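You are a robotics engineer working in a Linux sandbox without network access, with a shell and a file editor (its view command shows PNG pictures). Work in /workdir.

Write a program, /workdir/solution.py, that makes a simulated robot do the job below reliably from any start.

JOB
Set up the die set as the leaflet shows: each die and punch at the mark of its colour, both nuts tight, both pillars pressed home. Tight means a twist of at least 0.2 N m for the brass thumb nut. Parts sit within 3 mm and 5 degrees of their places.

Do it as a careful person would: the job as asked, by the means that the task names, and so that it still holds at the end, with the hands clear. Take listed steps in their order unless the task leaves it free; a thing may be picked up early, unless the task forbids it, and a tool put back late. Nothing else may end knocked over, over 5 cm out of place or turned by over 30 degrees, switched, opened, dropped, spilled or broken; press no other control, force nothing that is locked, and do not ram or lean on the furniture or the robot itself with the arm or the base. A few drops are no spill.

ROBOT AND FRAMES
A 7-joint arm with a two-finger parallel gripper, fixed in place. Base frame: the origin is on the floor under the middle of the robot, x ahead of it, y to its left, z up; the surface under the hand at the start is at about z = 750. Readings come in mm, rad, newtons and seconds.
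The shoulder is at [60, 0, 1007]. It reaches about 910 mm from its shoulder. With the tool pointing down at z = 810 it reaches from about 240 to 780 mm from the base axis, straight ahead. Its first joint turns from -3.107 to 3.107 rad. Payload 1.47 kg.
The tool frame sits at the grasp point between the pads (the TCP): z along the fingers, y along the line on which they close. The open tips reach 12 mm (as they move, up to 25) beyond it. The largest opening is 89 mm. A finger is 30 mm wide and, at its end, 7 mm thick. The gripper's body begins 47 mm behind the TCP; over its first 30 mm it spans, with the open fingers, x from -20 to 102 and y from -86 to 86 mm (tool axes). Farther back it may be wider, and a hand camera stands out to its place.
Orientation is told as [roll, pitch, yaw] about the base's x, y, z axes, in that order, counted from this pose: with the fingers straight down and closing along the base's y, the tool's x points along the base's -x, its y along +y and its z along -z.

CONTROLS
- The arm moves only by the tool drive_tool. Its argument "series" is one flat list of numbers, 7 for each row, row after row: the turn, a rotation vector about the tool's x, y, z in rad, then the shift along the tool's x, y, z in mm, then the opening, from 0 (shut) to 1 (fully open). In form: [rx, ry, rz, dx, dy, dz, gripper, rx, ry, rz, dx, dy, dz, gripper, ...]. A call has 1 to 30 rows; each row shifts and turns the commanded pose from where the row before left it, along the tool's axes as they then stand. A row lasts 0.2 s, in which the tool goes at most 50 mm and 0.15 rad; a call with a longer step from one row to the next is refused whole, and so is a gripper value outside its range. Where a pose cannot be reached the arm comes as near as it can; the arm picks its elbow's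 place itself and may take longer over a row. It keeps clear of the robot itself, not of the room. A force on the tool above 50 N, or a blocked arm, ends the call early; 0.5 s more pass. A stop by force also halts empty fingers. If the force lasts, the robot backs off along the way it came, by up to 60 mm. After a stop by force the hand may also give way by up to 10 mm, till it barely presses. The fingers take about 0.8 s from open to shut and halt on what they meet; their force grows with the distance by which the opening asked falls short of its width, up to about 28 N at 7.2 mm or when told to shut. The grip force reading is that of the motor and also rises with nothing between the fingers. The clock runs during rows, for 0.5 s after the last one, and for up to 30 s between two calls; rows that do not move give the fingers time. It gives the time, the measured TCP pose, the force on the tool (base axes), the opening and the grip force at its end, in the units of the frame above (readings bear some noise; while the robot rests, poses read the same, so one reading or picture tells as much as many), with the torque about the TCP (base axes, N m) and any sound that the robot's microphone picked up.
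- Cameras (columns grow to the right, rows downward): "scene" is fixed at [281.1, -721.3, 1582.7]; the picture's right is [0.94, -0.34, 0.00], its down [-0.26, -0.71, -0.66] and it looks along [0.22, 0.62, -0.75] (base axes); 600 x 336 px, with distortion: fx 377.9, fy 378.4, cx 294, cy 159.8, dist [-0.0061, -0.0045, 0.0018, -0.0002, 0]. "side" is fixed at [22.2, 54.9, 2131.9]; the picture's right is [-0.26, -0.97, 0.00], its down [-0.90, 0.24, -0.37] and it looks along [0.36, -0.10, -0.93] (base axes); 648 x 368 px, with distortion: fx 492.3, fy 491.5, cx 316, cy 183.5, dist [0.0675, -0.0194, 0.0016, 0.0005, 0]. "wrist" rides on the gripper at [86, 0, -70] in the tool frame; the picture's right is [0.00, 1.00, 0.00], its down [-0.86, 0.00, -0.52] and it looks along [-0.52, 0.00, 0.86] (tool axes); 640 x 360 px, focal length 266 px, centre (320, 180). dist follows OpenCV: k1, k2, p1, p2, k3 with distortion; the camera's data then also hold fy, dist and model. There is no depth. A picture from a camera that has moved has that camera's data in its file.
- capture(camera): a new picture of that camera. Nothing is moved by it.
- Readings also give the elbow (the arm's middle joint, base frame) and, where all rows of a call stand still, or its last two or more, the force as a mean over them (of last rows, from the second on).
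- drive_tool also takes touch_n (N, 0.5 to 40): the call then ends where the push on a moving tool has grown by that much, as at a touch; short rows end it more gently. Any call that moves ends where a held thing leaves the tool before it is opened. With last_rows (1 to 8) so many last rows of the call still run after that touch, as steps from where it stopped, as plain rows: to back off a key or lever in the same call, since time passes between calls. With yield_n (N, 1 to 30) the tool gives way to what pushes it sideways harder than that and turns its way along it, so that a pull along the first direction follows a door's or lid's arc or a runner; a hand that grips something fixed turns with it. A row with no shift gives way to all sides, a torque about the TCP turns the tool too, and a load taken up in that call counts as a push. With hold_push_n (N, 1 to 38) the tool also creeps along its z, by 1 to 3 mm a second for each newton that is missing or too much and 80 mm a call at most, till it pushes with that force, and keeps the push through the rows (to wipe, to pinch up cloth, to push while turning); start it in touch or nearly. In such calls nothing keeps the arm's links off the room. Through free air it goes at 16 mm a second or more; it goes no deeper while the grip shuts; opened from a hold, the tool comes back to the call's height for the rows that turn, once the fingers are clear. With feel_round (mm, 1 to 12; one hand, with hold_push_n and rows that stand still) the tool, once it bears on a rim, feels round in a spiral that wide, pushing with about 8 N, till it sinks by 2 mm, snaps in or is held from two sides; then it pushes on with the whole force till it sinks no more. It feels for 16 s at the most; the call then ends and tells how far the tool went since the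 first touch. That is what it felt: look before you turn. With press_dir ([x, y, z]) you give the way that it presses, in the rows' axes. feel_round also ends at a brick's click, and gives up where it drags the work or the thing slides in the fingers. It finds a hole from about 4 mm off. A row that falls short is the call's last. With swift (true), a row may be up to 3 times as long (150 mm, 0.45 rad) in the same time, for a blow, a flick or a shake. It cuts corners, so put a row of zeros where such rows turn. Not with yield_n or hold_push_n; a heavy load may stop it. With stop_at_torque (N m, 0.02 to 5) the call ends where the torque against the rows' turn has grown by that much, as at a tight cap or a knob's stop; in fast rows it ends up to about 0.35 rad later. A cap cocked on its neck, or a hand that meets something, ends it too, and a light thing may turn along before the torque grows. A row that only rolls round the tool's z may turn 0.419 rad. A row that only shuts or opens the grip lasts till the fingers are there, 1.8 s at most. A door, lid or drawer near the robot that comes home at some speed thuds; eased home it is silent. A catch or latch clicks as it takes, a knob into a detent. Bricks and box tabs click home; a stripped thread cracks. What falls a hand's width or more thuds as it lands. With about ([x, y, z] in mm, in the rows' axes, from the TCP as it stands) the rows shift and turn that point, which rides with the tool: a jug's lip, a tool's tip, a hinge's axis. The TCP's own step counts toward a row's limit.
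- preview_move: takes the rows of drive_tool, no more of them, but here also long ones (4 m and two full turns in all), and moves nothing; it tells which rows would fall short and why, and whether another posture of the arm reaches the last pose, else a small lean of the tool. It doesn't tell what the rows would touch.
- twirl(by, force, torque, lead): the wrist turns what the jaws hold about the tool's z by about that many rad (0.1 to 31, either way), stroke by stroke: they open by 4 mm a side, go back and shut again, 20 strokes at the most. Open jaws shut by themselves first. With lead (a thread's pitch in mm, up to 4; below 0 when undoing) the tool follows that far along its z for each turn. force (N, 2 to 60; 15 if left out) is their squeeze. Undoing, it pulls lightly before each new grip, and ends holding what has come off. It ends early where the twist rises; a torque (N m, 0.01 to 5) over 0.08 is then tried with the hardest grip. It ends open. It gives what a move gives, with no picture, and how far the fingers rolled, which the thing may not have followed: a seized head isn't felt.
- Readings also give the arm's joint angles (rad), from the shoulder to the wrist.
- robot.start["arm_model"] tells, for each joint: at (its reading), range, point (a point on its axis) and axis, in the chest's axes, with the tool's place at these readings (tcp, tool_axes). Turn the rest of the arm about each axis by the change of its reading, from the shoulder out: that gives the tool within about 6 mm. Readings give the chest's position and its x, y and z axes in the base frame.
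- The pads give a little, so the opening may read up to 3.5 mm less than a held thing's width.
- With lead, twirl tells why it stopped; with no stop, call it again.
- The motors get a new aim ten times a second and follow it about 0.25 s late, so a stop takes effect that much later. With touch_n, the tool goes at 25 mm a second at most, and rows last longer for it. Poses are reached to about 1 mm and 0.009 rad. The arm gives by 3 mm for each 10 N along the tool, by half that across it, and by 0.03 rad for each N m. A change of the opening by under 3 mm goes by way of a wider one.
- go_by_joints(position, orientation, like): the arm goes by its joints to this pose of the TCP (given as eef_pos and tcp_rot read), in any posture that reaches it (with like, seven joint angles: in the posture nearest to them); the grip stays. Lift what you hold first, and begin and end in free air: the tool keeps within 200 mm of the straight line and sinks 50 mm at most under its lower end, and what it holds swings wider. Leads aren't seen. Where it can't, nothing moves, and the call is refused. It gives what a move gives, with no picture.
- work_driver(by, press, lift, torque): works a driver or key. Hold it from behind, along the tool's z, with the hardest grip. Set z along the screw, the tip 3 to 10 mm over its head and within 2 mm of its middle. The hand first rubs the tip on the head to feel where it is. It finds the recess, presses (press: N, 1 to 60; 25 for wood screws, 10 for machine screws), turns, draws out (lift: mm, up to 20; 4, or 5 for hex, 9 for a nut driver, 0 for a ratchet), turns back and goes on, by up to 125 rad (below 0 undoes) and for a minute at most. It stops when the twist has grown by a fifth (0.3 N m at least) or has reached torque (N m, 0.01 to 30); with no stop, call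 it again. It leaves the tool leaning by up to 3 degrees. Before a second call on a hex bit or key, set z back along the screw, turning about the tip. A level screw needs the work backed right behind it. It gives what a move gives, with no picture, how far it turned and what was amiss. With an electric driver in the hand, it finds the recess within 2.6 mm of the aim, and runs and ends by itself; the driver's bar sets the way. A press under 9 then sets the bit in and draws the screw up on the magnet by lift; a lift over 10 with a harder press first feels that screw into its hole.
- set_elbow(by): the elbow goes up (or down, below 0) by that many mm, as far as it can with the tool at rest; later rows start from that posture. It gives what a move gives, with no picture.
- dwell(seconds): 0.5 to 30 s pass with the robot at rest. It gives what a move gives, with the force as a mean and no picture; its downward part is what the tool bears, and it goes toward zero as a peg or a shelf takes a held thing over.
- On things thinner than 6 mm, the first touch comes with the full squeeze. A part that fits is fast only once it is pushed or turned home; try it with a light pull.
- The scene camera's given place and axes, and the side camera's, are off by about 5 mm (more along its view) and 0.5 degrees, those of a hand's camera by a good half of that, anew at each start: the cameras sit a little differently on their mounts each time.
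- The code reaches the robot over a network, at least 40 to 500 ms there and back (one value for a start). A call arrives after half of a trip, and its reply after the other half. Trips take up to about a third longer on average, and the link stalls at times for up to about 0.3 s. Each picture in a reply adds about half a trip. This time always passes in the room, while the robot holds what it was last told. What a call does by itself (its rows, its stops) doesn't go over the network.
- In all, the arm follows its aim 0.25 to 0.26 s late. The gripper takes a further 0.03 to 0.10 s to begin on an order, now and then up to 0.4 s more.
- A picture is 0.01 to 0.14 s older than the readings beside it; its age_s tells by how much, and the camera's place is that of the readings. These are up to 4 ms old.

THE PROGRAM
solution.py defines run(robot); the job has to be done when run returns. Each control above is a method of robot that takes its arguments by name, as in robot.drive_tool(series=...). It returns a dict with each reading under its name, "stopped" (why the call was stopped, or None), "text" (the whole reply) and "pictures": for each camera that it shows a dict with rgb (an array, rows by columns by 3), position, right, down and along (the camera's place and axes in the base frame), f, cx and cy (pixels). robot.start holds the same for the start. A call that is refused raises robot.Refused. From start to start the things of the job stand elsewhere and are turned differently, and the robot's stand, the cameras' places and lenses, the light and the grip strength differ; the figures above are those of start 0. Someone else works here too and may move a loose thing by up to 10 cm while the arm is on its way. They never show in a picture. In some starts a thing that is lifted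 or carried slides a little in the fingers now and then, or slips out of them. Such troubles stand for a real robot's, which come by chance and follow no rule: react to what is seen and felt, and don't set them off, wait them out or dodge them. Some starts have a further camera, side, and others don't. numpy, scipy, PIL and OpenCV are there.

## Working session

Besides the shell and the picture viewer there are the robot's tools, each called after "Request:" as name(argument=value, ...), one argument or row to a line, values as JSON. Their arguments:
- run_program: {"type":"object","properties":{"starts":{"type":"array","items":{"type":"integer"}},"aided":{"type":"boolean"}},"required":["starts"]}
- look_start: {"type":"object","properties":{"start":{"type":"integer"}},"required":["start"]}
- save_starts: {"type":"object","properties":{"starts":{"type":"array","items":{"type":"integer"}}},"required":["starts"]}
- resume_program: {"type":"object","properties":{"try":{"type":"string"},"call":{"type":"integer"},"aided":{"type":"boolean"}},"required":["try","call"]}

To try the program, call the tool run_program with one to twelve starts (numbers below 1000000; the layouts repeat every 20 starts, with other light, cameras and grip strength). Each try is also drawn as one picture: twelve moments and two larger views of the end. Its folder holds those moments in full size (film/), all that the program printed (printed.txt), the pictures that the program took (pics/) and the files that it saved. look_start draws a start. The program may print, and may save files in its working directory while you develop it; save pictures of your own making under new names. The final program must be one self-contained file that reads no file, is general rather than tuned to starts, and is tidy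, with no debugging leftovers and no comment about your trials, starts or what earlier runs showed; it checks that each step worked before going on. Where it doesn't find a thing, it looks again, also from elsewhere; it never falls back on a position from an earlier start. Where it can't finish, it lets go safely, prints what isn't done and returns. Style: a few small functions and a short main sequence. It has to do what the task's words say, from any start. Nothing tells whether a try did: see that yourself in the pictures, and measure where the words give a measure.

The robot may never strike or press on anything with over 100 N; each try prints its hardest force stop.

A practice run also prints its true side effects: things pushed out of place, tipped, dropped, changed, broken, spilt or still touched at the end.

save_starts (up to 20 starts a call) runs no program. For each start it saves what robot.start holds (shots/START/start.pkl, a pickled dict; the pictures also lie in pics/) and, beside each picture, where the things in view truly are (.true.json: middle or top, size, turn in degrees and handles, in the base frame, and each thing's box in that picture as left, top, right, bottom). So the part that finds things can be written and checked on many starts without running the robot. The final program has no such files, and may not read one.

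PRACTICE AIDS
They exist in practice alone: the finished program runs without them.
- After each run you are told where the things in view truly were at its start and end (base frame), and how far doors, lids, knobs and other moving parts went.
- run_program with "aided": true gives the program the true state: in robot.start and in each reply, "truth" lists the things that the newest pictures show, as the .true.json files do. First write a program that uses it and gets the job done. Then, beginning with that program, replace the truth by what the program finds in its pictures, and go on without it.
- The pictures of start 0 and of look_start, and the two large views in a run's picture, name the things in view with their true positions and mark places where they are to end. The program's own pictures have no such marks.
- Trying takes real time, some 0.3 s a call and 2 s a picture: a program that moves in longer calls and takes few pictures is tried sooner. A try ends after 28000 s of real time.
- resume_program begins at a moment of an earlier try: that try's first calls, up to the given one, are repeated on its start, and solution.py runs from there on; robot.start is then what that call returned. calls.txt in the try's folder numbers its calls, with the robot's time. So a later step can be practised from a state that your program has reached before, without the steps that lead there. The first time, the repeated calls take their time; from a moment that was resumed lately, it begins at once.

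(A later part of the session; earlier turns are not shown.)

```bash
cd /workdir && cat dev/p1_arm.py dev/p2_kit.py
```

```text
"""Sets up the die set: dies, spacers, guide plate, nuts, pillars, sleeves, punches, striker.

Lengths are in mm. Poses are 4 x 4 matrices in the kit's frame, whose origin lies on the
table under the middle of the die base, with y along the row of pockets and z up.
"""
from dataclasses import dataclass
from itertools import product

import cv2
import numpy as np
from numpy.linalg import inv, norm
from scipy import ndimage
from scipy.optimize import least_squares
from scipy.spatial.transform import Rotation

X, Y, Z = np.eye(3)


class Trouble(Exception):
    """A step did not work out; it may be tried again."""


# ---------------------------------------------------------------- geometry

def unit(v):
    return v / np.maximum(norm(v, axis=-1, keepdims=True), 1e-9)


def dot(a, b):
    return (a * b).sum(-1)


def ramp(value, easy, limit):
    """A cost: 0 up to the easy value, 1 at the limit, infinite beyond it."""
    return np.where(value > limit, np.inf, np.maximum(value - easy, 0) / (limit - easy))


def shift(*v):
    T = np.eye(4)
    T[:3, 3] = v
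    return T


def turn(rotvec):
    T = np.eye(4)
    T[:3, :3] = cv2.Rodrigues(np.asarray(rotvec, float))[0]
    return T


def rotvec(T):
    return Rotation.from_matrix(T[:3, :3]).as_rotvec()


def apply(T, points):
    return points @ np.swapaxes(T[..., :3, :3], -1, -2) + T[..., None, :3, 3]


def heading(angle):
    return np.array([np.cos(angle), np.sin(angle), 0.0])


def swing(a, b):
    """The shortest turn that takes direction a to direction b."""
    axis = np.cross(a, b)
    return turn((unit(axis) if norm(axis) > 1e-9 else X) * np.arctan2(norm(axis), a @ b))


def hand_down(yaw):
    return turn(Z * yaw) @ turn(Y * np.pi)


def glide(A, B, step, twist=0.12):
    """Poses from A to B. The yaw goes by way of 180 degrees, the middle of the wrist's range."""
    def numbers(T):
        lean = swing(-Z, T[:3, 2])
        y = (lean.T @ T)[:3, 1]
        ahead = np.arctan2(T[1, 3], T[0, 3])
        return np.r_[T[:3, 3], rotvec(lean), (np.arctan2(-y[0], y[1]) - ahead) % (2 * np.pi) + ahead]
    a, b = numbers(A), numbers(B)
    count = int(max(norm((b - a)[:3]) / step, (norm((b - a)[3:6]) + abs(b - a)[6]) / twist)) + 1
    return [shift(*v[:3]) @ turn(v[3:6]) @ hand_down(v[6]) for v in np.linspace(a, b, count + 1)[1:]]


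# ---------------------------------------------------------------- the arm

FULL_GAP = 88.8
SHOULDER = np.array([60, 0, 1007])


class Arm:
    """Moves the tool to poses given in the kit's frame, and keeps the newest readings."""

    def __init__(self, robot):
        self.robot = robot
        self.kit, self.mount = shift(0, 0, 750), np.eye(4)
        self.read(robot.start)
        self.aim, self.opening = self.measured, self.gap

    def read(self, reply):
        roll, pitch, yaw = reply["tcp_rot"]
        self.measured = shift(*reply["eef_pos"]) @ turn(Z * yaw) @ turn(Y * pitch) @ turn(X * roll) @ hand_down(0)
        self.gap, self.force = reply["finger_gap"], np.array(reply["ft_force"])
        self.reply = reply
        return reply

    @property
    def pose(self):
        return inv(self.kit) @ self.measured

    def strain(self, T):
        """How awkward tool poses are for the arm with its elbow up; infinite if out of reach."""
        T = self.kit @ T
        z = T[..., :3, 2]
        wrist = behind = T[..., :3, 3] - 247 * z - SHOULDER
        for _ in range(3):
            far, out = norm(wrist, axis=-1, keepdims=True), unit(wrist)
            down = unit(out * out[..., 2:] - Z)
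            droop = np.arccos(np.clip((far ** 2 + 351 ** 2 - 298 ** 2) / (2 * far * 351), -1, 1)) + 0.22
            forearm = (np.cos(droop) + 0.3) * out + np.sin(droop) * down
            offset = unit(forearm - dot(forearm, z)[..., None] * z)
            wrist = behind - 76 * offset
        far, bend = norm(wrist, axis=-1), dot(np.cos(droop) * down - np.sin(droop) * out, z)
        return (ramp(far, 610, 642) + ramp(-far, -300, -225) + ramp(-bend, -0.5, -0.1)
                + ramp(-dot(T[..., :3, 0], offset), 0.4, 0.87))

    def home(self):
        self.read(self.robot.go_by_joints(position=[480, 0, 1050], orientation=[0, 0, np.pi],
                                          like=[0, 0, 0, 1.6, 0, 1.6, 0]))
        self.aim = shift(480, 0, 1050) @ hand_down(np.pi)

    def raise_elbow(self):
        """The elbow wanders sideways as the arm moves; this puts it back on top."""
        if abs(self.reply["joint angles"][2]) > 0.35:
            log("elbow", self.reply["t"], self.reply["joint angles"], self.reply["elbow"], self.pose[:3, 3])  # dev
            self.read(self.robot.set_elbow(by=300))
            log("   ->", self.reply["t"], self.reply["joint angles"], self.reply["elbow"], self.pose[:3, 3], self.reply["stopped"])  # dev

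    def move(self, *goals, step=40, rest=1, **options):
        """Goes through the goals and comes to rest; False if the call was stopped on the way."""
        path = [self.aim]
        for goal in goals:
            path += glide(path[-1], self.kit @ goal, step)
        for first in range(0, max(len(path) - 1, 1), 30 - rest):
            leg = path[first:first + 31 - rest]
            steps = [inv(A) @ B for A, B in zip(leg, leg[1:])] + [np.eye(4)] * rest
            rows = [[*rotvec(S), *S[:3, 3], min(1, self.opening / FULL_GAP)] for S in steps]
            if self.read(self.robot.drive_tool(series=np.ravel(rows).tolist(), **options))["stopped"]:
                self.aim = self.measured
                return False
            self.aim = leg[-1]
            if norm((self.aim - self.measured)[:3, 3]) > 4 + 0.4 * norm(self.force):
                self.aim = self.measured
                raise Trouble("the arm fell short")
        return True

    def grip(self, opening):
        self.opening = opening
        self.move(rest=2)


# ---------------------------------------------------------------- shapes

HUES = {"red": 2, "orange": 21, "yellow": 43, "green": 127, "blue": 217}
COLOURS = ["red", "yellow", "green", "blue"]
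BOARD, BASE_TOP, GUIDE_TOP, STRIKER_FOOT = 12, 36, 66, 106
POCKETS, STUDS, PILLAR_HOLES = (54, 18, -18, -54), (88, -88), (122, -122)
RACK_HOLES = [(35, y) for y in (200, 255, 310, 365)]
STAND_HOLES = [(35, -245), (35, -315)]

# What is built onto the kit's board, as boxes: x from, x to, y from, y to, top.
FIXTURES = ([(-194, 94, -397, 397, BOARD), (-48, 48, -140, 140, BASE_TOP),
             (18, 52, 184, 381, 36), (18, 52, -332, -228, 28)]
            + [(-57, 57, y - 18, y + 18, 21) for y in (-131, 131)]
            + [(-61, -49, y - 6, y + 6, 21) for _, y in RACK_HOLES]
            + [(-4, 4, y - 4, y + 4, 81) for y in STUDS]
            + [(120 + 0.53 * z, 280, -225, 270, z + 14) for z in range(0, 266, 14)]
            + [(-160, -116, y - 5, y + 5, 20) for y in (-350, -214, -78, 78)])


class Shape:
    """A rigid thing: drums round its z axis, maybe a slab, and samples of its edges.

    An edge's look says what lies inside it: the thing's "colour", "bare" of that colour, "dark",
    or "steel" (any shade).
    """

    def __init__(self, drums=(), circles=(), slab=None, rectangles=(), lying_tilt=0.0, reversible=False):
        self.drums, self.slab, self.lying_tilt, self.reversible = drums, slab, lying_tilt, reversible
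        samples = []

        def ring(radius, centre, face, mode, look, count=24):
            for out in map(heading, (np.arange(count) + 0.5) * 2 * np.pi / count):
                samples.append((centre + radius * out, out, face * Z, mode, look))
        for radius, low, high, look in drums:
            ring(radius - 0.25, (low + 0.25) * Z, -1, "rim", look)
            ring(radius - 0.25, (high - 0.25) * Z, 1, "rim", look)
            for z in np.arange(low + 2, high - 1, 3):
                ring(radius, z * Z, 0, "side", look, 36)
        for radius, y, z, look in circles:
            ring(radius, y * Y + z * Z, 1 if z else -1, "flat", look, 16)
        for x, y, z, half_x, half_y, look in rectangles:
            for out, reach, half in ((X, half_x, half_y), (-X, half_x, half_y), (Y, half_y, half_x), (-Y, half_y, half_x)):
                for along in np.linspace(2 - half, half - 2, int(half / 4) + 4):
                    samples.append(((x, y, z) + reach * out + along * np.cross(Z, out), out, Z, "flat", look))
        self.points, self.outs, self.faces, modes, self.looks = map(np.array, zip(*samples))
        self.rim, self.side = modes == "rim", modes == "side"
        self.tangents = np.where(self.side[:, None], Z, np.cross(Z, self.outs))
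        self.height = self.points[:, 2].max().round()
        self.radius, self.neck = drums[-1][:2] if drums else (0, 0)
        self.head = (self.neck + self.height) / 2
        self.width = 2 * (slab[0] if slab else self.radius)

    def lowest(self, T):
        return apply(T, self.points)[:, 2].min() - 0.25


SHAPES = {
    "die": Shape([(12, 0, 20, "steel"), (12.5, 20, 30, "colour")], [(8, 0, 30, "bare")]),
    "punch": Shape([(6, 6, 37, "steel"), (12, 37, 53, "colour")], lying_tilt=0.19),
    "sleeve": Shape([(11, 0, 24, "colour")], [(6.8, 0, z, "dark") for z in (0, 24)], reversible=True),
    "spacer": Shape([(10, 0, 18, "dark")], [(4.9, 0, z, "dark") for z in (0, 18)], reversible=True),
    "nut": Shape([(7, 0, 4, "steel"), (12.8, 4, 14, "colour")], [(3.9, 0, z, "dark") for z in (0, 14)]),
    "pillar": Shape([(10, 16, 19, "steel"), (7, 19, 108, "steel")]),
    "guide plate": Shape([], [(5.3, y, 12, "dark") for y in STUDS] + [(7, y, 12, "dark") for y in POCKETS],
                         (24, 106, 16), [(0, 0, 12, 24, 106, "steel")]),
    "striker plate": Shape([(12.5, 12, 42, "steel")], [(8.5, y, 12, "dark") for y in PILLAR_HOLES],
                           (22, 140, 12), [(0, 0, 12, 22, 140, "steel")]),
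}


@dataclass(eq=False)
class Part:
    kind: str
    colour: str = "dark"
    pose: np.ndarray = None
    seated: bool = False

    @property
    def shape(self):
        return SHAPES[self.kind]

    @property
    def head(self):
        """The middle of the piece by which the part is found and gripped."""
        return self.pose[:3, 3] + self.shape.head * self.pose[:3, 2]

    def __str__(self):
        return f"{self.colour} {self.kind}" if self.kind in ("die", "punch") else self.kind


def box(xs, ys, zs):
    return np.array(list(product(xs, ys, zs)), float)


def tip_reach(gap):
    return np.interp(gap, [31, 45, 67, 89], [25.1, 23.6, 19.7, 12.4])


CIRCLE = np.array([heading(a) for a in np.arange(20) * np.pi / 10])


class Relief:
    """How high things stand, on a grid of 1 mm."""
    ORIGIN = np.array([520, 700])

    def __init__(self, parts=()):
        self.top = np.zeros((900, 1400), np.float32)
        for x0, x1, y0, y1, top in FIXTURES:
            self.add(box((x0, x1), (y0, y1), [top]))
        for part in parts:
            shape = part.shape
            for radius, low, high, _ in shape.drums:
                self.add(apply(part.pose, np.vstack([radius * CIRCLE + z * Z for z in (low, high)])))
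            if shape.slab:
                half_x, half_y, thick = shape.slab
                cuts = np.linspace(-half_y, half_y, 9)
                for ys in zip(cuts, cuts[1:]):
                    self.add(apply(part.pose, box((-half_x, half_x), ys, (0, thick))))

    def add(self, points):
        outline = cv2.convexHull(np.round(points[:, 1::-1] + self.ORIGIN[::-1]).astype(np.int32))
        layer = cv2.fillConvexPoly(np.zeros_like(self.top), outline, float(points[:, 2].max()))
        np.maximum(self.top, layer, out=self.top)

    def cells(self, points):
        index = np.clip(np.round(points[..., :2] + self.ORIGIN), 0, np.array(self.top.shape) - 1).astype(int)
        return index[..., 0], index[..., 1]

    def under(self, points):
        return self.top[self.cells(points)]


GROUND = Relief()
```

```bash
cd /workdir && cat dev/p3_see.py dev/p4_find.py
```

```text
# ---------------------------------------------------------------- seeing

CAMERA = shift(86.2, 0, -69.6) @ turn(-0.5434 * Y) @ turn(np.pi / 2 * Z)


class View:
    """A picture of the hand camera, with one layer for each look."""

    def __init__(self, arm, picture):
        self.arm, self.rgb = arm, np.asarray(picture["rgb"], np.float32)
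        self.focal, self.centre = picture["f"], np.array([picture["cx"], picture["cy"]]) - 0.5
        self.given = np.eye(4)
        self.given[:3, :3] = Rotation.from_matrix(np.transpose([picture[k] for k in ("right", "down", "along")])).as_matrix()
        self.given[:3, 3] = arm.measured[:3, 3] - self.given[:3, :3] @ inv(CAMERA)[:3, 3]
        self.clear = self.beside_fingers(arm.gap)
        self.layers = self.split(self.rgb)

    def beside_fingers(self, gap):
        clear = np.zeros(self.rgb.shape[:2], np.float32)
        clear[2:-2, 2:-2] = 1
        for side, (near, far, thick) in product((1, -1), ((-0.7, 19, 9), (18, 41, 14), (39, 55, 21), (52, 66, 45))):
            corners = box((-15.7, 15.7), side * (gap / 2 + np.array([-0.7, thick])), tip_reach(gap) - np.array([near, far]))
            pixels = self.pixels(apply(inv(CAMERA @ self.arm.mount), corners))
            cv2.fillConvexPoly(clear, cv2.convexHull(pixels.round().astype(np.int32)), 0)
        return clear

    @staticmethod
    def split(rgb):
        grey = rgb.mean(2)
        plain = (np.ptp(rgb, axis=2) < 0.3 * grey) & (grey > 40) & (grey < 135)
        if plain.sum() > 5000:
            rgb = rgb / np.median(rgb[plain] / grey[plain, None], 0)
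        hue = cv2.cvtColor(cv2.GaussianBlur(rgb, (0, 0), 0.6), cv2.COLOR_RGB2HSV)[..., 0]
        chroma = np.maximum(np.ptp(rgb, axis=2) - 0.17 * rgb.min(2) - 4, 0)
        layers = {"dark": -np.log(cv2.GaussianBlur(grey, (0, 0), 0.5) + 25), "light": rgb.max(2)}
        for name, middle in HUES.items():
            width = 12 if middle < 90 else 35
            layers[name] = chroma * np.clip((width - abs((hue - middle + 180) % 360 - 180)) / 3, 0, 1)
        return layers

    @property
    def pose(self):
        return inv(self.arm.kit) @ self.given @ self.arm.mount

    def pixels(self, local):
        return local[..., :2] / np.maximum(local[..., 2:], 1) * self.focal + self.centre

    def project(self, points):
        return self.pixels(apply(inv(self.pose), points)).astype(np.float32)

    def sees(self, point):
        return sample(self.clear, self.project(point + 12 * CIRCLE[None])).mean() > 0.7

    def mask(self, colour):
        if colour == "dark":
            return np.clip(cv2.morphologyEx(self.layers[colour], cv2.MORPH_TOPHAT, np.ones((41, 41))) / 0.4, 0, 1)
        return np.clip(self.layers[colour] / (0.25 * self.layers["light"] + 8), 0, 1)


def sample(layer, pixels):
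    return cv2.remap(layer, pixels, None, cv2.INTER_LINEAR)


def outline(shape, T, view):
    """The edge samples that the view can see: their places, the ways across them, their looks."""
    eye = apply(inv(T), view.pose[:3, 3])[0]
    sight = unit(eye - shape.points)
    wall, face = (shape.outs * sight).sum(1), (shape.faces * sight).sum(1)
    shown = np.flatnonzero(np.where(shape.side, abs(wall) < 0.087 * norm(sight[:, :2], axis=1),
                                    np.where(shape.rim, (wall > 0) != (face > 0), face > 0.35)))
    points, sight = shape.points[shown], sight[shown]
    across = unit(np.cross(sight, shape.tangents[shown]))
    across *= np.sign((across * (shape.outs + shape.faces * shape.rim[:, None])[shown]).sum(1))[:, None]
    rays = points[:, None] + sight[:, None] * np.array([2, 4, 7, 11, 16, 22, 29, 38])[:, None]
    world = apply(T, rays)
    hidden = world[..., 2] < GROUND.under(world) - 3
    for radius, low, high, _ in shape.drums:
        hidden |= (norm(rays[..., :2], axis=2) < radius - 0.6) & (abs(rays[..., 2] - (low + high) / 2) < (high - low) / 2 - 0.6)
    points, across = apply(T, points), across @ T[:3, :3].T
    ends = view.project(points[:, None] + across[:, None] * np.array([-1.5, 1.5])[:, None])
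    keep = ~hidden.any(1) & (sample(view.clear, ends).min(1) > 0.99) if len(points) else []
    return points[keep], across[keep], shape.looks[shown][keep]


def find_edges(shape, colour, T, view, span):
    """For each visible sample: how far across it the picture's edge lies, and how plain that is (0 to 1)."""
    points, across, looks = outline(shape, T, view)
    offsets, plain = np.zeros((2, len(points)))
    steps = np.linspace(-span, span, 31)
    pixel = norm(points - view.pose[:3, 3], axis=1)[:, None] / view.focal
    for look in set(looks):
        which = np.flatnonzero(looks == look)
        inner, outer = (view.project(points[which, None] + across[which, None] * (steps + side * pixel[which])[..., None])
                        for side in ((1.2, -1.2) if look == "bare" else (-1.2, 1.2)))
        name = {"colour": colour, "bare": colour, "steel": "dark"}.get(look, look)
        inside = sample(view.layers[name], inner)
        drop = (inside - sample(view.layers[name], outer)) * sample(view.clear, inner) * sample(view.clear, outer)
        drop = abs(drop) if look == "steel" else np.maximum(drop, 0)
        best = np.argmax(drop * np.exp(-(steps / span) ** 2), 1)
        rows = np.arange(len(which))
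        peak = drop[rows, best]
        near = np.maximum(drop - 0.7 * peak[:, None], 1e-9) * (abs(steps - steps[best, None]) < 2 * pixel[which])
        offsets[which] = near @ steps / near.sum(1)
        plain[which] = np.minimum(peak / (0.16 if name == "dark" else 0.3 * inside[rows, best] + 8), 1)
    return points, across, offsets, plain


# How far a fit may shift along and turn about x, y and z.
FREE, UNTILTED, LEVEL = np.array([[20, 20, 20, 1, 1, 1], [20, 20, 20, 1e-6, 1e-6, 1], [20, 20, 1e-4, 1e-6, 1e-6, 1]])


def solve(rows, offsets, weights, play, span):
    """The small motion that explains the offsets, given how far each of its numbers may go."""
    motion = np.zeros(len(play))
    for scale in (1, 0.5, 0.25):
        weighted = rows.T * weights / (1 + ((offsets - rows @ motion) / (scale * span)) ** 2) ** 2
        motion = np.linalg.solve(weighted @ rows + np.diag(span / play) ** 2, weighted @ offsets)
    return motion


def fit(shape, colour, T, views, play=FREE, spans=(7, 5, 4, 3, 2, 2)):
    """Moves pose T till the shape's edges lie on the pictures'; gives it with the share that do."""
    for span in spans:
        found = [find_edges(shape, colour, T, view, span) for view in views]
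        if sum(len(edges[0]) for edges in found) < 12:
            return T, 0.0
        points, across, offsets, plain = map(np.concatenate, zip(*found))
        middle = points.mean(0)
        rows = np.hstack([across, np.cross(points - middle, across)])
        motion = solve(rows, offsets, plain, play, span)
        T = shift(*middle + motion[:3]) @ turn(motion[3:]) @ shift(*-middle) @ T
    return T, float(np.mean(plain * np.exp(-(offsets - rows @ motion) ** 2)))


def find_marks(view):
    """The kit's pose in the present frame, and the marks' colours in the order of POCKETS."""
    grid = np.stack(np.meshgrid(np.arange(-300, 300), np.arange(-450, 450), [0], indexing="ij"), -1)[:, :, 0]
    grid = grid + view.pose[:3, 3] * (1, 1, 0) + BASE_TOP * Z
    spots = []
    for colour in COLOURS:
        flat = sample(view.mask(colour), view.project(grid)) > 0.5
        _, _, stats, middles = cv2.connectedComponentsWithStats(flat.astype(np.uint8))
        spots.append([grid[0, 0, :2] + m[::-1] for s, m in zip(stats, middles) if 180 < s[4] < 560])
    for row in map(np.array, product(*spots)):
        order = np.argsort(-row[:, 1])
        along = unit(row[order[0]] - row[order[3]])
        if abs(row[order] - row.mean(0) - np.outer(POCKETS, along)).max() < 3:
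            kit = shift(*row.mean(0), 0) @ turn(Z * np.arctan2(-along[0], along[1])) @ shift(38, 0, 0)
            return kit, [COLOURS[i] for i in order]
    return None, None


def base_shape(colours):
    return Shape([], [(13.5, y, BASE_TOP, "dark") for y in POCKETS] + [(8, y, BASE_TOP, "dark") for y in PILLAR_HOLES], None,
                 [(0, 0, BASE_TOP, 48, 140, "steel")] + [(-38, y, BASE_TOP, 7, 12, c) for y, c in zip(POCKETS, colours)])


def calibrate(arm, base, views):
    """Fits the kit's frame and the camera's mount together; gives the share of edges that fit."""
    play = np.array([20, 20, 20, 1e-6, 1e-6, 1, 8, 8, 8, 0.03, 0.03, 0.03])
    for span in (7, 5, 3, 2, 1.5, 1.5):
        found = [find_edges(base, None, np.eye(4), view, span) for view in views]
        rows = []
        for view, (points, across, _, _) in zip(views, found):
            R, eye = view.pose[:3, :3], view.pose[:3, 3]
            rows.append(np.hstack([across, np.cross(points, across), -across @ R, -np.cross(points - eye, across) @ R]))
        rows, (_, _, offsets, plain) = np.vstack(rows), map(np.concatenate, zip(*found))
        motion = solve(rows, offsets, plain, play, span)
        arm.kit = arm.kit @ shift(*motion[:3]) @ turn(motion[3:6])
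        arm.mount = arm.mount @ shift(*motion[6:9]) @ turn(motion[9:])
    return float(np.mean(plain * np.exp(-(offsets - rows @ motion) ** 2)))


# ---------------------------------------------------------------- finding the parts

def table_grid(step, heights):
    return np.stack(np.meshgrid(np.arange(-430, 200, step), np.arange(-480, 600, step), heights, indexing="ij"), -1)


def nearest_views(views, point):
    return sorted((v for v in views if v.sees(point)), key=lambda v: norm(v.pose[:3, 3] - point))[:3]


def find_spots(views, colour, count):
    """Places at which the views agree on a patch of this colour about as big as a part."""
    grid = table_grid(4, np.arange(7, 64, 4))
    points = grid.reshape(len(grid), -1, 3)
    total, weight, seen = np.zeros((3,) + points.shape[:2])
    for view in views:
        pixels, mask = view.project(points), view.mask(colour)
        patch = cv2.GaussianBlur(mask, (0, 0), 5) - (1.2 if colour == "dark" else 0.7) * cv2.GaussianBlur(mask, (0, 0), 14)
        clear = sample(view.clear, pixels)
        trust = clear * (300 / norm(points - view.pose[:3, 3], axis=2)) ** 4
        total, weight, seen = total + trust * sample(patch, pixels), weight + trust, seen + clear
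    score = (total / (weight + 1e-9) * (seen > 1.5) * (points[..., 2] > GROUND.under(points) - 6)).reshape(grid.shape[:3])
    spots = []
    while len(spots) < count and score.max() > 0.12:
        spots.append(grid[np.unravel_index(score.argmax(), score.shape)])
        score[norm(grid[:, :, 0, :2] - spots[-1][:2], axis=2) < 19] = 0
    return spots


def resting_poses(shape, headings):
    """The ways in which a round part rests on a level surface, with its head's middle at the origin."""
    lying = [turn(Z * a) @ turn(Y * (np.pi / 2 - shape.lying_tilt))
             for a in np.arange(headings // (1 + shape.reversible)) * 2 * np.pi / headings]
    return [T @ shift(0, 0, -shape.head) for T in [np.eye(4)] + [turn(Y * np.pi)] * (not shape.reversible) + lying]


def settle(shape, colour, guesses, views):
    """The best fit from these level poses, as (score, pose). Resting flat on board or table is favoured."""
    fits = sorted((fit(shape, colour, T, views, UNTILTED, (7, 5, 3)) for T in guesses), key=lambda f: -f[1])
    found = []
    for T, _ in fits[:3]:
        level, score = fit(shape, colour, T, views, UNTILTED, (3, 2, 2))
        found.append((score + 0.03, level))
        for floor in (0, BOARD):
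            if abs(shape.lowest(level) - floor) < 4:
                flat, score = fit(shape, colour, shift(0, 0, floor - shape.lowest(level)) @ level, views, LEVEL, (3, 2, 2))
                found.append((score + 0.08, flat))
        found.append(fit(shape, colour, T, views)[::-1])
    return max(((score - 0.2 * afloat(shape, T), T) for score, T in found), key=lambda f: f[0])


def afloat(shape, T):
    points = apply(T, shape.points)
    return not (points[:, 2].min() > -4 and (points[:, 2] - GROUND.under(points)).min() < 5)


def identify(shape, colour, spot, views):
    return settle(shape, colour, [shift(*spot) @ T for T in resting_poses(shape, 12)], nearest_views(views, spot))
```

```bash
cd /workdir && cat dev/p5_plan.py dev/p6_cell.py dev/x_log.py dev/x_phys.py dev/x_collect.py
```

```text
# ---------------------------------------------------------------- planning

def hand_points(gap):
    """Points of the fingers (close together) and of the rest of the hand, in the tool's frame."""
    def steps(a, b):
        return np.linspace(a, b, int(abs(b - a) / 12) + 2)
    fingers = [box(np.linspace(-15, 15, 7), side * (gap / 2 + np.linspace(0, thick, 3)), [tip_reach(gap) - back])
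               for side in (1, -1) for back in range(0, 56, 3)
               for thick in [7.5 if back < 18 else 12.5 if back < 39 else 19]]
    knuckles = box(steps(-18, 18), steps(-gap / 2 - 40, gap / 2 + 40), (-33, -55, -75))
    camera = apply(CAMERA, box(steps(-14, 14), steps(-14, 14), (2, -12, -26)))
    rod, plug = np.linspace((40, 0, -115), (80, 0, -80), 6), box((-53, -42), steps(-22, 22), steps(-82, -132))
    barrel = [CIRCLE * ((38, 54, 0) if z > -190 else 60) + (6, 0, z) for z in steps(-85, -300)]
    return np.vstack(fingers), np.vstack([knuckles, camera, rod, plug, *barrel])


class Room:
    """Rates tool poses by the arm's strain and by how near the hand comes to things."""

    def __init__(self, arm, parts):
        self.arm, self.relief = arm, Relief(parts)
        self.grown = {r: cv2.dilate(self.relief.top, cv2.getStructuringElement(cv2.MORPH_ELLIPSE, (2 * r + 1,) * 2))
                      for r in (1, 2, 4, 7, 14)}

    def headroom(self, points, radius):
        return (points[..., 2] - self.grown[radius][self.relief.cells(points)]).min(-1)

    def rate(self, tools, hand):
        lean = np.arccos(np.clip(-tools[:, 2, 2], -1, 1))
        cost = ramp(lean, 0.5, 1.15) + np.maximum(self.arm.strain(tools), self.arm.strain(shift(0, 0, 100) @ tools))
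        possible = np.isfinite(cost)
        fingers, body = (apply(tools[possible], points) for points in hand)
        cost[possible] += (ramp(-self.headroom(fingers, 1), -3, -1.2) + ramp(-self.headroom(body, 7), -12, -3)
                           + sum(0.7 * (self.headroom(fingers, r) < 1) for r in (2, 4, 7))
                           + 0.7 * (self.headroom(body, 14) < 3))
        return cost

    def raised(self, T, height):
        """The way up from pose T to this height; past 100 mm it draws in as far as the arm needs."""
        rise = max(0, height - T[2, 3])
        inward = -unit((self.arm.kit @ T)[:3, 3] * (1, 1, 0))
        tops = np.array([shift(*inward * draw + rise * Z) @ T for draw in range(0, 150, 10)])
        return [shift(0, 0, min(rise, 100)) @ T, tops[np.isfinite(self.arm.strain(tops)).argmax()]]

    def route(self, A, B, points):
        """The way up from A, and down to B, that takes these points of the hand well over everything."""
        for height in range(80, 400, 15):
            up, down = self.raised(A, height), self.raised(B, height)[::-1]
            across = inv(self.arm.kit) @ glide(self.arm.kit @ up[1], self.arm.kit @ down[0], 10)
            swept = apply(np.array([up[1], *across]), points)
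            if self.headroom(swept, 14).min() > 16 and swept[..., 2].min() > 80:
                break
        return up, down


def grasps(shape):
    """Tool poses in the part's frame, closing along y, as (cost, pose), best first."""
    if shape.slab:
        holds = [(0, 7, 5)]
    elif shape.height > 60:
        holds = [(0, shape.height - 18, 14)]
    else:
        holds = [(x, shape.head, depth) for x in (0, 5, -5, 10, -10) for depth in (1, 3, 5, 8, 11)]
    found = []
    for pitch, (x, height, depth) in product(np.radians(np.arange(-180, 180, 5)), holds):
        G = shift(0, 0, height) @ hand_down(0) @ turn(Y * pitch) @ shift(-x, 0, depth - tip_reach(shape.width))
        low, high = (0, 12) if shape.slab else (shape.neck, shape.height)
        line = apply(inv(G), np.outer(np.arange(low + 0.25, high, 0.5), Z))
        held = 0.5 * np.sum((abs(line[:, 0]) < 14) & (line[:, 2] < tip_reach(shape.width) - 1))
        if held >= 5:
            found.append((1.5 * max(0, 1 - held / min(high - low, 15)) + abs(pitch) + abs(x) / 30 + depth / 200, G))
    return sorted(found, key=lambda grasp: grasp[0])


def spins(shape):
    """The turns of a part that leave it looking the same."""
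    return np.array([turn(Z * a) for a in np.radians((90, 270) if shape.slab else np.arange(0, 360, 10))])


def plan(room, part, goal, max_pitch=np.pi):
    """The best tool poses for taking the part and for leaving it at the goal, or None."""
    shape, best, turns = part.shape, (np.inf, None), spins(part.shape)
    starts = [part.pose] + [part.pose @ shift(0, 0, shape.height) @ turn(Y * np.pi)] * shape.reversible
    starts, ends = np.vstack([T @ turns for T in starts]), goal @ turns
    taking, leaving = hand_points(shape.width + 7), hand_points(shape.width + 4)
    for cost, G in grasps(shape):
        if cost >= best[0]:
            break
        if -G[2, 2] < np.cos(max_pitch) or max((T @ G)[:, 2, 2].min() for T in (starts, ends)) > -0.4:
            continue
        leave = room.rate(ends @ G, leaving)
        if cost + leave.min() < best[0]:
            take = room.rate(starts @ G, taking) + 3 * abs(starts[:, 2, 1])
            take, leave = take + 0.05 * starts[:, 0, 0], leave + 0.05 * ends[:, 0, 0]
            if cost + take.min() + leave.min() < best[0]:
                best = cost + take.min() + leave.min(), (starts[take.argmin()] @ G, ends[leave.argmin()] @ G)
    return best[1]


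# ---------------------------------------------------------------- the workplace

class Bench:
    """The arm, the parts and what is known of them."""

    def __init__(self, robot):
        self.arm = Arm(robot)
        self.parts = []

    def room(self, without=None):
        return Room(self.arm, [p for p in self.parts if p is not without and p.pose is not None])

    def travel(self, goal, room, load=np.zeros((0, 3))):
        arm = self.arm
        up, down = room.route(inv(arm.kit) @ arm.aim, goal, np.vstack([*hand_points(max(arm.gap, arm.opening)), load]))
        if not arm.move(*up, down[0], step=25 if len(load) else 40):
            raise Trouble("the arm was stopped on its way")
        arm.raise_elbow()
        if not arm.move(down[1], goal, step=25, touch_n=12):
            raise Trouble("the hand met something")

    def snap(self):
        return View(self.arm, self.arm.robot.capture(camera="wrist")["pictures"]["wrist"])

    def look(self, point, distance, outward=0.0, leftward=0.0, roll=0.0):
        """A view of the point from above, slanting as asked, or from as near there as the arm can get."""
        room, hand = self.room(), hand_points(10)
        x, y, _ = apply(self.arm.kit, np.array(point))[0] - SHOULDER
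        ahead = np.arctan2(y, x)
        upright = hand_down(np.pi + ahead + roll) @ turn(0.36 * Y) @ CAMERA
        upright[:3, 3] = 0
        choices = box(range(0, 200, 20), np.arange(-0.8, 1.3, 0.1), [0])
        slants = unit(Z + np.outer(outward - choices[:, 1], heading(ahead)) + leftward * heading(ahead + np.pi / 2))
        tools = np.array([shift(*point + (distance + back) * slant) @ swing(Z, slant) @ upright @ inv(CAMERA)
                          for back, slant in zip(choices[:, 0], slants)])
        cost = abs(choices) @ (0.02, 5, 0) + room.rate(shift(0, 0, -25) @ tools, hand)
        self.arm.opening = 10
        self.travel(tools[cost.argmin()], room)
        return self.snap()

    def overview(self, offset=0):
        rows = ((70, 0, range(-360, 500, 160)), (-100, 0.1, range(440, -400, -200)), (-250, 0.3, range(-300, 500, 170)))
        return [self.look(np.array([x + offset / 2, y + offset, 0]), 300, slant) for x, slant, ys in rows for y in ys]

    def close_views(self, point):
        return [self.look(point, 200, *slant) for slant in ((0.1, 0.5), (-0.5, 0), (0.1, -0.5))]

import pickle,time
LOG=open('log.txt','a')
np.set_printoptions(precision=2,suppress=True,linewidth=200)
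def log(*a): print(*a,file=LOG,flush=True)

import pickle,time
LOG=open('log.txt','a')
np.set_printoptions(precision=2,suppress=True,linewidth=170)
def log(*a): print(*a,file=LOG,flush=True)
def parts2():
    P=[]
    for k,c,x,y,z in [('die','red',475,277,12),('die','yellow',442,150,0),('die','green',481,378,12),('die','blue',527,260,12),
      ('spacer','dark',767,-225,0),('spacer','dark',446,-167,0),('guide plate','dark',524,-277,20),('nut','yellow',662-31.2,5-311.8,12),
      ('pillar','dark',697,-240,14),('pillar','dark',697,-310,14),
      ('sleeve','orange',675,425,0),('sleeve','orange',743,213,12),('sleeve','orange',473,316,12),('sleeve','orange',781,411,0),
      ('punch','red',697,260,12),('punch','yellow',578,419,0),('punch','green',697,205,12),('punch','blue',697,315,12),('striker plate','dark',524,5,20)]:
        P.append(Part(k,c,shift(x-662,y-5,z)))
    G=[(y,22,14) for y in POCKETS]+[(y,36,45) for y in STUDS]+[(0,54,27),(88,66,15)]+[(y,22,16) for y in PILLAR_HOLES]+[(y,66,5) for y in POCKETS]+[(y,53,38) for y in POCKETS]+[(0,106,25)]
    return P,G
def st(a,tag): log('  ',tag,a.reply['t'],a.pose[:3,3],'err',(a.measured-a.aim)[:3,3],'F',a.force,'M',a.reply['ft_torque'],'gap',a.gap,a.reply['gripper_force'],a.reply['stopped'],[l for l in a.reply['text'].split('\n') if l.split(':')[0] not in('t','eef_pos','tcp_rot','ft_force','ft_torque','finger_gap','gripper_force','joint angles','elbow','chest position','chest axes',"joints allow a turn about the tool's z of")])
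def above(a,T,z):
    T=shift(0,0,max(0,z-T[2,3]))@T
    back=-10*unit((a.kit@T)[:3,3]*(1,1,0))
    for i in range(12):
        if a.strain(T)<np.inf: break
        T=shift(*back)@T
    return T
def run(robot):
    a=Arm(robot); a.kit=shift(662,5,750); a.home()
    P,G=parts2()
    for p,(y,z,depth) in zip(P,G):
      try:
        goal=shift(0,y,z); room=Room(a,[q for q in P if q is not p])
        r=plan(room,p,goal,0.01 if p.kind=='nut' else 3)
        if r is None: log(p,'no plan'); continue
        take,leave=r; log(p,'take',take[:3,3],take[:3,0],take[:3,2],'leave',leave[:3,3],leave[:3,0],leave[:3,2])
        a.opening=p.shape.width+7
        a.move(above(a,a.pose,190),above(a,take,190),shift(0,0,35)@take)
        a.move(take,step=5,touch_n=6); st(a,'at take')
        a.grip(0); st(a,'gripped')
        H=150+take[2,3]-p.pose[2,3]
        a.move(shift(0,0,40)@take,step=10); st(a,'lifted')
        a.move(above(a,take,H),above(a,leave,H),shift(0,0,depth+6)@leave,rest=3); st(a,'hover')
        robot.capture(camera='wrist')
        a.move(shift(0,0,-5)@leave,step=2.5,touch_n=6); st(a,'down'); log('   short',(a.pose-leave)[:3,3])
        if a.pose[2,3]-leave[2,3]>2.5:
            a.read(robot.drive_tool(series=[0]*7*10,hold_push_n=10,feel_round=3,press_dir=(-a.pose[2,:3]).tolist())); a.aim=a.measured; st(a,'feel'); log('   short',(a.pose-leave)[:3,3])
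        if p.kind=='pillar':
            for f in (20,38):
                a.read(robot.drive_tool(series=[0]*7*12,hold_push_n=f,press_dir=(-a.pose[2,:3]).tolist())); a.aim=a.measured; st(a,'press')
        if p.kind=='nut':
            robot.capture(camera='wrist')
            for i in range(3):
                a.read(robot.twirl(by=25,lead=1.25,torque=0.3)); a.aim=a.measured; st(a,'twirl'); robot.capture(camera='wrist')
        a.grip(p.shape.width+5); st(a,'open')
        a.move(shift(0,0,45)@a.pose,step=15); robot.capture(camera='wrist')
        p.pose=goal
      except Trouble as e: log('TROUBLE',e); st(a,'x')
    a.move(above(a,a.pose,220)); a.home()

import pickle
def run(robot):
    b=Bench(robot); a=b.arm; a.home(); V=[]; truth=robot.start['truth']; tag=['first']
    def snap():
        p=robot.capture(camera='wrist')['pictures']['wrist']
        V.append((tag[0],p,{k:v for k,v in a.reply.items() if k!='truth'})); return View(a,p)
    b.snap=snap
    v=b.look(np.array([620.,0,0]),370); kit,cols=find_marks(v); a.kit=a.kit@kit
    b.parts=[Part('pillar','dark',shift(x,y,14)) for x,y in STAND_HOLES]
    tag[0]='cal'; m=np.array([-38.,0,36])
    W=[v]+[b.look(m,200,*o) for o in ((.3,0,0),(-.1,-.3,-1.9),(-.3,0,0),(-.1,.3,1.9))]
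    tag[0]='survey'; W+=b.overview()
    calibrate(a,base_shape(cols),W)
    pts=[apply(inv(a.kit),np.array(t['centre']))[0] for t in truth if t['tilt'] or t['name'] in('spacer ring','striker plate','guide plate','yellow punch','yellow die')]
    pts+=[np.array([35.,-315,70])]+[s for s in find_spots(W,'yellow',8) if s[1]<-385 and s[2]<30][:1]
    for i,p in enumerate(pts):
        tag[0]=('close',*p.round(1))
        try: b.close_views(p)
        except Trouble as e: print(e,p.round(),a.reply['stopped'],a.reply['joint angles'])
    gy=[t for t in truth if t['name']=='guide plate'][0]['centre'][1]
    pickle.dump(dict(V=V,truth=truth,kit=shift(662,gy+282,750)),open('data.pkl','wb'))
```

```bash
cd /workdir && cat dev/off.py dev/data.py dev/sim.py dev/x_cmd.py tmp/t3.py tmp/t4.py tmp/t7.py; cat runs/013_start26/log.txt | head -80; ls runs/009_start2; nproc; free -g; df -h /workdir
```

```text
import glob,time
exec(''.join(open(f).read() for f in sorted(glob.glob('/workdir/dev/p[0-9]*.py'))))
from data import *
class Fake(Arm):
    def __init__(s): s.kit=shift(0,0,750); s.mount=np.eye(4)
def setup(s,usecam=False):
    d=D[s]; a=Fake(); V=[]
    for tag,p,rd in d['V']:
        a.read(rd); v=View(a,p); v.tag=tag; V.append(v)
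        if usecam: v.given[:3,3]=p['position']
    kit,cols=find_marks(V[0]); a.kit=a.kit@kit; k0=a.kit[:3,3]-d['kit'][:3,3]
    sc=calibrate(a,base_shape(cols),[v for v in V if v.tag in('first','cal','survey')])
    return a,V,(k0,cols,sc)
import pickle,glob,numpy as np,cv2
from PIL import Image
np.set_printoptions(precision=2,suppress=True,linewidth=170)
D={int(f.split('start')[1].split('/')[0]):pickle.load(open(f,'rb')) for f in sorted(glob.glob('/workdir/runs/00[78]_*/data.pkl'))}
def grid(ims,out,cols):
    ims=list(ims)
    while len(ims)%cols: ims.append(np.zeros_like(ims[0]))
    Image.fromarray(np.vstack([np.hstack(ims[i:i+cols]) for i in range(0,len(ims),cols)])).save(out)
# kinematic dummy robot for syntax / geometry checks
import numpy as np,pickle,cv2
from scipy.spatial.transform import Rotation as Ro
class Dummy:
    class Refused(Exception): pass
    def __init__(s):
        s.T=np.diag([-1.,1,-1,1]); s.T[:3,3]=400,0,1060; s.gap=88; s.start=s.rep(); s.rows=0; s.calls=0
    def rep(s): return dict(eef_pos=list(s.T[:3,3]),tcp_rot=list(Ro.from_matrix(s.T[:3,:3]@np.diag([-1,1,-1])).as_euler('xyz')),finger_gap=s.gap,ft_force=[0,0,0],stopped=None,text='')
    def go_by_joints(s,position,orientation,like):
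        s.T[:3,3]=position; s.T[:3,:3]=Ro.from_euler('xyz',orientation).as_matrix()@np.diag([-1,1,-1]); return s.rep()
    def drive_tool(s,series,**k):
        R=np.reshape(series,(-1,7)); assert 1<=len(R)<=30; s.calls+=1
        for r in R:
            assert np.linalg.norm(r[:3])<=.15 and np.linalg.norm(r[3:6])<=50
            S=np.eye(4); S[:3,:3]=Ro.from_rotvec(r[:3]).as_matrix(); S[:3,3]=r[3:6]; s.T=s.T@S; s.gap=r[6]*88.8; s.rows+=1
        return s.rep()

def run(robot):
    a=Arm(robot); a.kit=shift(662,5,750); a.home()
    def go(p,step=40,rest=2,**k):
        path=[a.aim]+glide(a.aim,a.kit@shift(*p)@hand_down(np.pi),step); path+=path[-1:]*rest
        rows=[[*rotvec(S),*S[:3,3],.1] for S in (inv(A)@B for A,B in zip(path,path[1:]))]
        a.read(robot.drive_tool(series=np.ravel(rows).tolist(),**k)); a.aim=path[-1]
        return np.r_[(a.measured-a.aim)[:3,3],rotvec(a.measured@inv(a.aim))*1000]
    def show(name,E): 
        log(name)
        for i,r in enumerate(np.array(E).T): log('   ',' '.join(f'{v:4.1f}' if i<3 else f'{v:4.0f}' for v in r))
    P=np.array([-50.,0,200])
    show('still',[go(P) for i in range(8)])
    show('x .4 steps',[go(P+X*.4*i) for i in range(20)])
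    show('y 10 to fro',[go(P+Y*10*(i%2)) for i in range(12)])
    show('y 100 to fro',[go(P+Y*100*(i%2)) for i in range(12)])
    show('y 100 to fro slow',[go(P+Y*100*(i%2),8) for i in range(12)])
    show('y 100 to fro rest 8',[go(P+Y*100*(i%2),40,8) for i in range(12)])
    show('z 30 touch',[go(P+Z*30*(i%2),3,touch_n=6) for i in range(12)])
import sys; sys.path.insert(0,'dev')
from off import *
def crop(v,p,shape=None,T=None,r=28,k=8):
    c=v.project(np.array([p],float))[0]
    M=np.array([[k,0,-(c[0]-r)*k],[0,k,-(c[1]-r)*k]],float)
    im=cv2.warpAffine(v.rgb,M,(2*r*k,2*r*k),flags=cv2.INTER_CUBIC).clip(0,255).astype(np.uint8).copy()
    if shape is not None:
        pts,_,_=outline(shape,T,v)
        for q in v.project(pts): cv2.circle(im,tuple(int(x) for x in M@np.r_[q,1]),1,(0,255,255),-1)
    return im
if __name__=='__main__':
  ims=[]
  a,V,_=setup(2)
  for T in (shift(-29,-309,12),shift(-44,-431,14)@turn(X*np.pi)):
    T,sc=fit(SHAPES['nut'],'yellow',T,V[-2:]); print(T[:3,3],T[:3,2],sc)
    for v in V[-2:]: ims.append(crop(v,T[:3,3]+7*T[:3,2],SHAPES['nut'],T))
  for v in V[-2:]:
    for z in (35,110): ims.append(crop(v,[35,-315,z],SHAPES['pillar'],shift(35,-315,14)))
  a,V,_=setup(17)
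  T,sc=fit(SHAPES['nut'],'yellow',shift(6,-402,13)@turn(X*np.pi/2),V[-2:]); print(T[:3,3],T[:3,2],sc)
  for v in V[-2:]: ims.append(crop(v,T[:3,3]+7*T[:3,2],SHAPES['nut'],T))
  a,V,_=setup(13)
  T,sc=fit(SHAPES['nut'],'yellow',shift(-3,-406,6)@turn(X*.7),V[-2:]); print(T[:3,3],T[:3,2],sc)
  for v in V[-2:]: ims.append(crop(v,T[:3,3]+7*T[:3,2],SHAPES['nut'],T))
  grid(ims,'tmp/a.png',4)
import sys,os; os.chdir('/workdir/tmp')
exec(open('/workdir/solution.py').read())
class Fake(Arm):
    def __init__(s): s.kit=shift(662,5,750)
a=Fake(); P,G=parts2()
for p,(y,z,depth) in zip(P,G):
    t=time.time(); goal=shift(0,y,z); room=Room(a,[q for q in P if q is not p]); t1=time.time()
    r=plan(room,p,goal,0.01 if p.kind=='nut' else 3)
    if r is None: print(p,'none'); continue
    take,leave=r; print(p,'take',take[:3,3],take[:3,0],take[:3,2],'leave',leave[:3,3],leave[:3,0],leave[:3,2],round(t1-t,1),round(time.time()-t1,1)); p.pose=goal
import sys; sys.path.insert(0,'dev')
from off import *
KINDS={'red':['die','punch'],'green':['die','punch'],'blue':['die','punch'],'yellow':['die','punch','nut'],'orange':['sleeve'],'dark':['spacer']}
for s in map(int,sys.argv[1:]):
    a,V,_=setup(s); V=[v for v in V if v.tag!='close']; print('start',s)
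    tr=[dict(t,c=apply(inv(a.kit),np.array(t['centre']))[0]) for t in D[s]['truth'] if 'plate' not in t['name']]; hit=set()
    t0=time.time()
    for col,kinds in KINDS.items():
        for sp in find_spots(V,col,8):
            R=sorted([(*identify(SHAPES[k],col,sp,V),k) for k in kinds],key=lambda r:-r[0]); sc,T,k=R[0]
            c=T[:3,3]+T[:3,2]*SHAPES[k].height/2; i=np.argmin([norm(t['c']-c) for t in tr]); t=tr[i]; ok=norm(t['c']-c)<15
            if ok: hit.add(i)
            tilt=np.degrees(np.arccos(T[2,2].clip(-1,1)))
            good=ok and k in t['name'] and norm(t['c']-c)<2.5 and abs(tilt-t['tilt'])<6 and sc>.7 and (len(R)<2 or R[1][0]<sc-.1)
            if not good and (ok or sc>.45): print('  ',col,sp,' '.join(f'{r[2]} {r[0]:.2f}' for r in R),'tilt',round(tilt),'|',(t['name'],(c-t['c']).round(1).tolist(),t['tilt']) if ok else '-')
    print('  missed',[(t['name'],t['c'].round()) for i,t in enumerate(tr) if i not in hit],round(time.time()-t0))
still
     1.4  1.3  1.3  1.3  1.3  1.3  1.3  1.3
    -0.6 -0.6 -0.6 -0.6 -0.6 -0.6 -0.6 -0.6
     1.9  2.0  1.9  1.9  1.9  1.9  1.9  1.9
      -2   -2   -2   -2   -2   -2   -2   -2
       2    2    2    2    2    2    2    2
       2    2    2    2    2    2    2    2
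x .4 steps
     1.3  0.9  1.2  0.8  0.4  0.0 -0.3  0.7  0.3 -0.1 -0.5 -0.3  0.3 -0.2  0.0 -0.4  0.4  0.0 -0.4  0.1
    -0.6 -0.5  0.2  0.2  0.2  0.0  0.0  0.1  0.2  0.2  0.2  1.0  0.1  1.4  0.7  0.7  0.9  0.9  0.9 -0.1
     1.9  0.7  0.8  0.8  0.8 -0.2 -0.1  0.0  0.0  0.0  0.0  0.0 -0.2  0.9  0.0 -0.1 -0.1 -0.1 -0.1 -0.1
      -2   -2   -2   -2   -2   -2   -2   -2   -2   -2   -2   -2   -2   -2   -2   -2   -2   -2   -2   -2
       2    2    2    2    2    2    2    2    2    2    2    2    2    2    2    2    2    2    2    2
       2    2    2    2    2    2    2   -0    2    2    2    2    2    2    2    2    2    2    2   -0
y 10 to fro
    -0.9 -0.6 -1.3 -1.4 -0.7 -0.5 -0.4 -1.8 -1.1 -1.8 -1.3 -1.6
     1.1 -0.5  1.0  1.5  0.4  1.0  1.0 -0.4 -0.4 -0.8 -0.1  0.0
    -0.2 -0.1 -0.3 -1.3 -0.9  0.0 -1.4 -1.2 -1.6 -1.3 -1.5 -0.1
      -2   -2   -2   -2   -2   -2   -2   -2   -2   -2   -2   -2
       2    2    2    2    2    2    2    2    2    2    2    2
       2    2    2    2   -0    2    2    2    2    2   -0    2
y 100 to fro
    -1.2  0.8 -1.0 -1.1 -1.4  1.4  1.6 -1.2 -2.2 -1.2  2.2  1.8
    -1.1  1.0  0.0 -2.0 -0.8  1.0  2.2  3.0  0.8  0.4  1.0  2.0
    -0.1  0.7 -0.4  0.0  1.0  1.6  0.3 -0.1 -2.3 -1.4  0.4  1.8
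      -2   -2   -2   -3   -2   -2   -2   -3   -2   -3   -2   -2
       2    2    2    2    2    2    2    2    2    2    2    2
      -0    2   -0   -0    2    2    2    2   -0    2    2    2
y 100 to fro slow
     0.3 -0.2 -0.1 -1.0  0.3 -0.2  0.4 -0.4  0.1  0.9 -0.7 -0.3
    -0.5 -0.6 -0.4 -0.1 -0.1  0.1 -1.1 -0.5  0.6 -1.1  0.4 -0.6
    -0.6  0.0 -0.6 -1.3  0.1 -1.5  0.1  0.2 -0.2 -0.7  0.1 -0.5
      -2   -2   -2   -2   -2   -2   -2   -2   -2   -2   -2   -2
       2    2    2    2    2    2    2    2    2    2    2    2
      -0    2    2    2   -0    2   -0    2    2    2    2    2
y 100 to fro rest 8
    -0.7 -0.3 -0.3 -0.3 -2.5  1.0  0.0  2.4  1.8  2.4  0.0  3.1
     2.4  1.4 -0.5  0.5  0.8 -0.9  0.0 -0.2  1.2  2.5  1.0  0.8
     0.1 -1.0  1.5 -1.9 -0.7 -1.1 -1.4  0.2  0.7 -1.7 -0.8  0.0
      -2   -2   -2   -2   -2   -2   -2   -2   -2   -2   -2   -2
       2    2    2    2    2    2    2    2    2    2    2    2
       2    2    2    2   -0    2    2    2    2    2    2    2
calls.txt
film
film.png
log.txt
pics
printed.txt
solution.py
2
               total        used        free      shared  buff/cache   available
Mem:               3           0           3           0           0           3
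Swap:              0           0           0
Filesystem      Size  Used Avail Use% Mounted on
/dev/vda        252G  2.2G   79G   3% /
```

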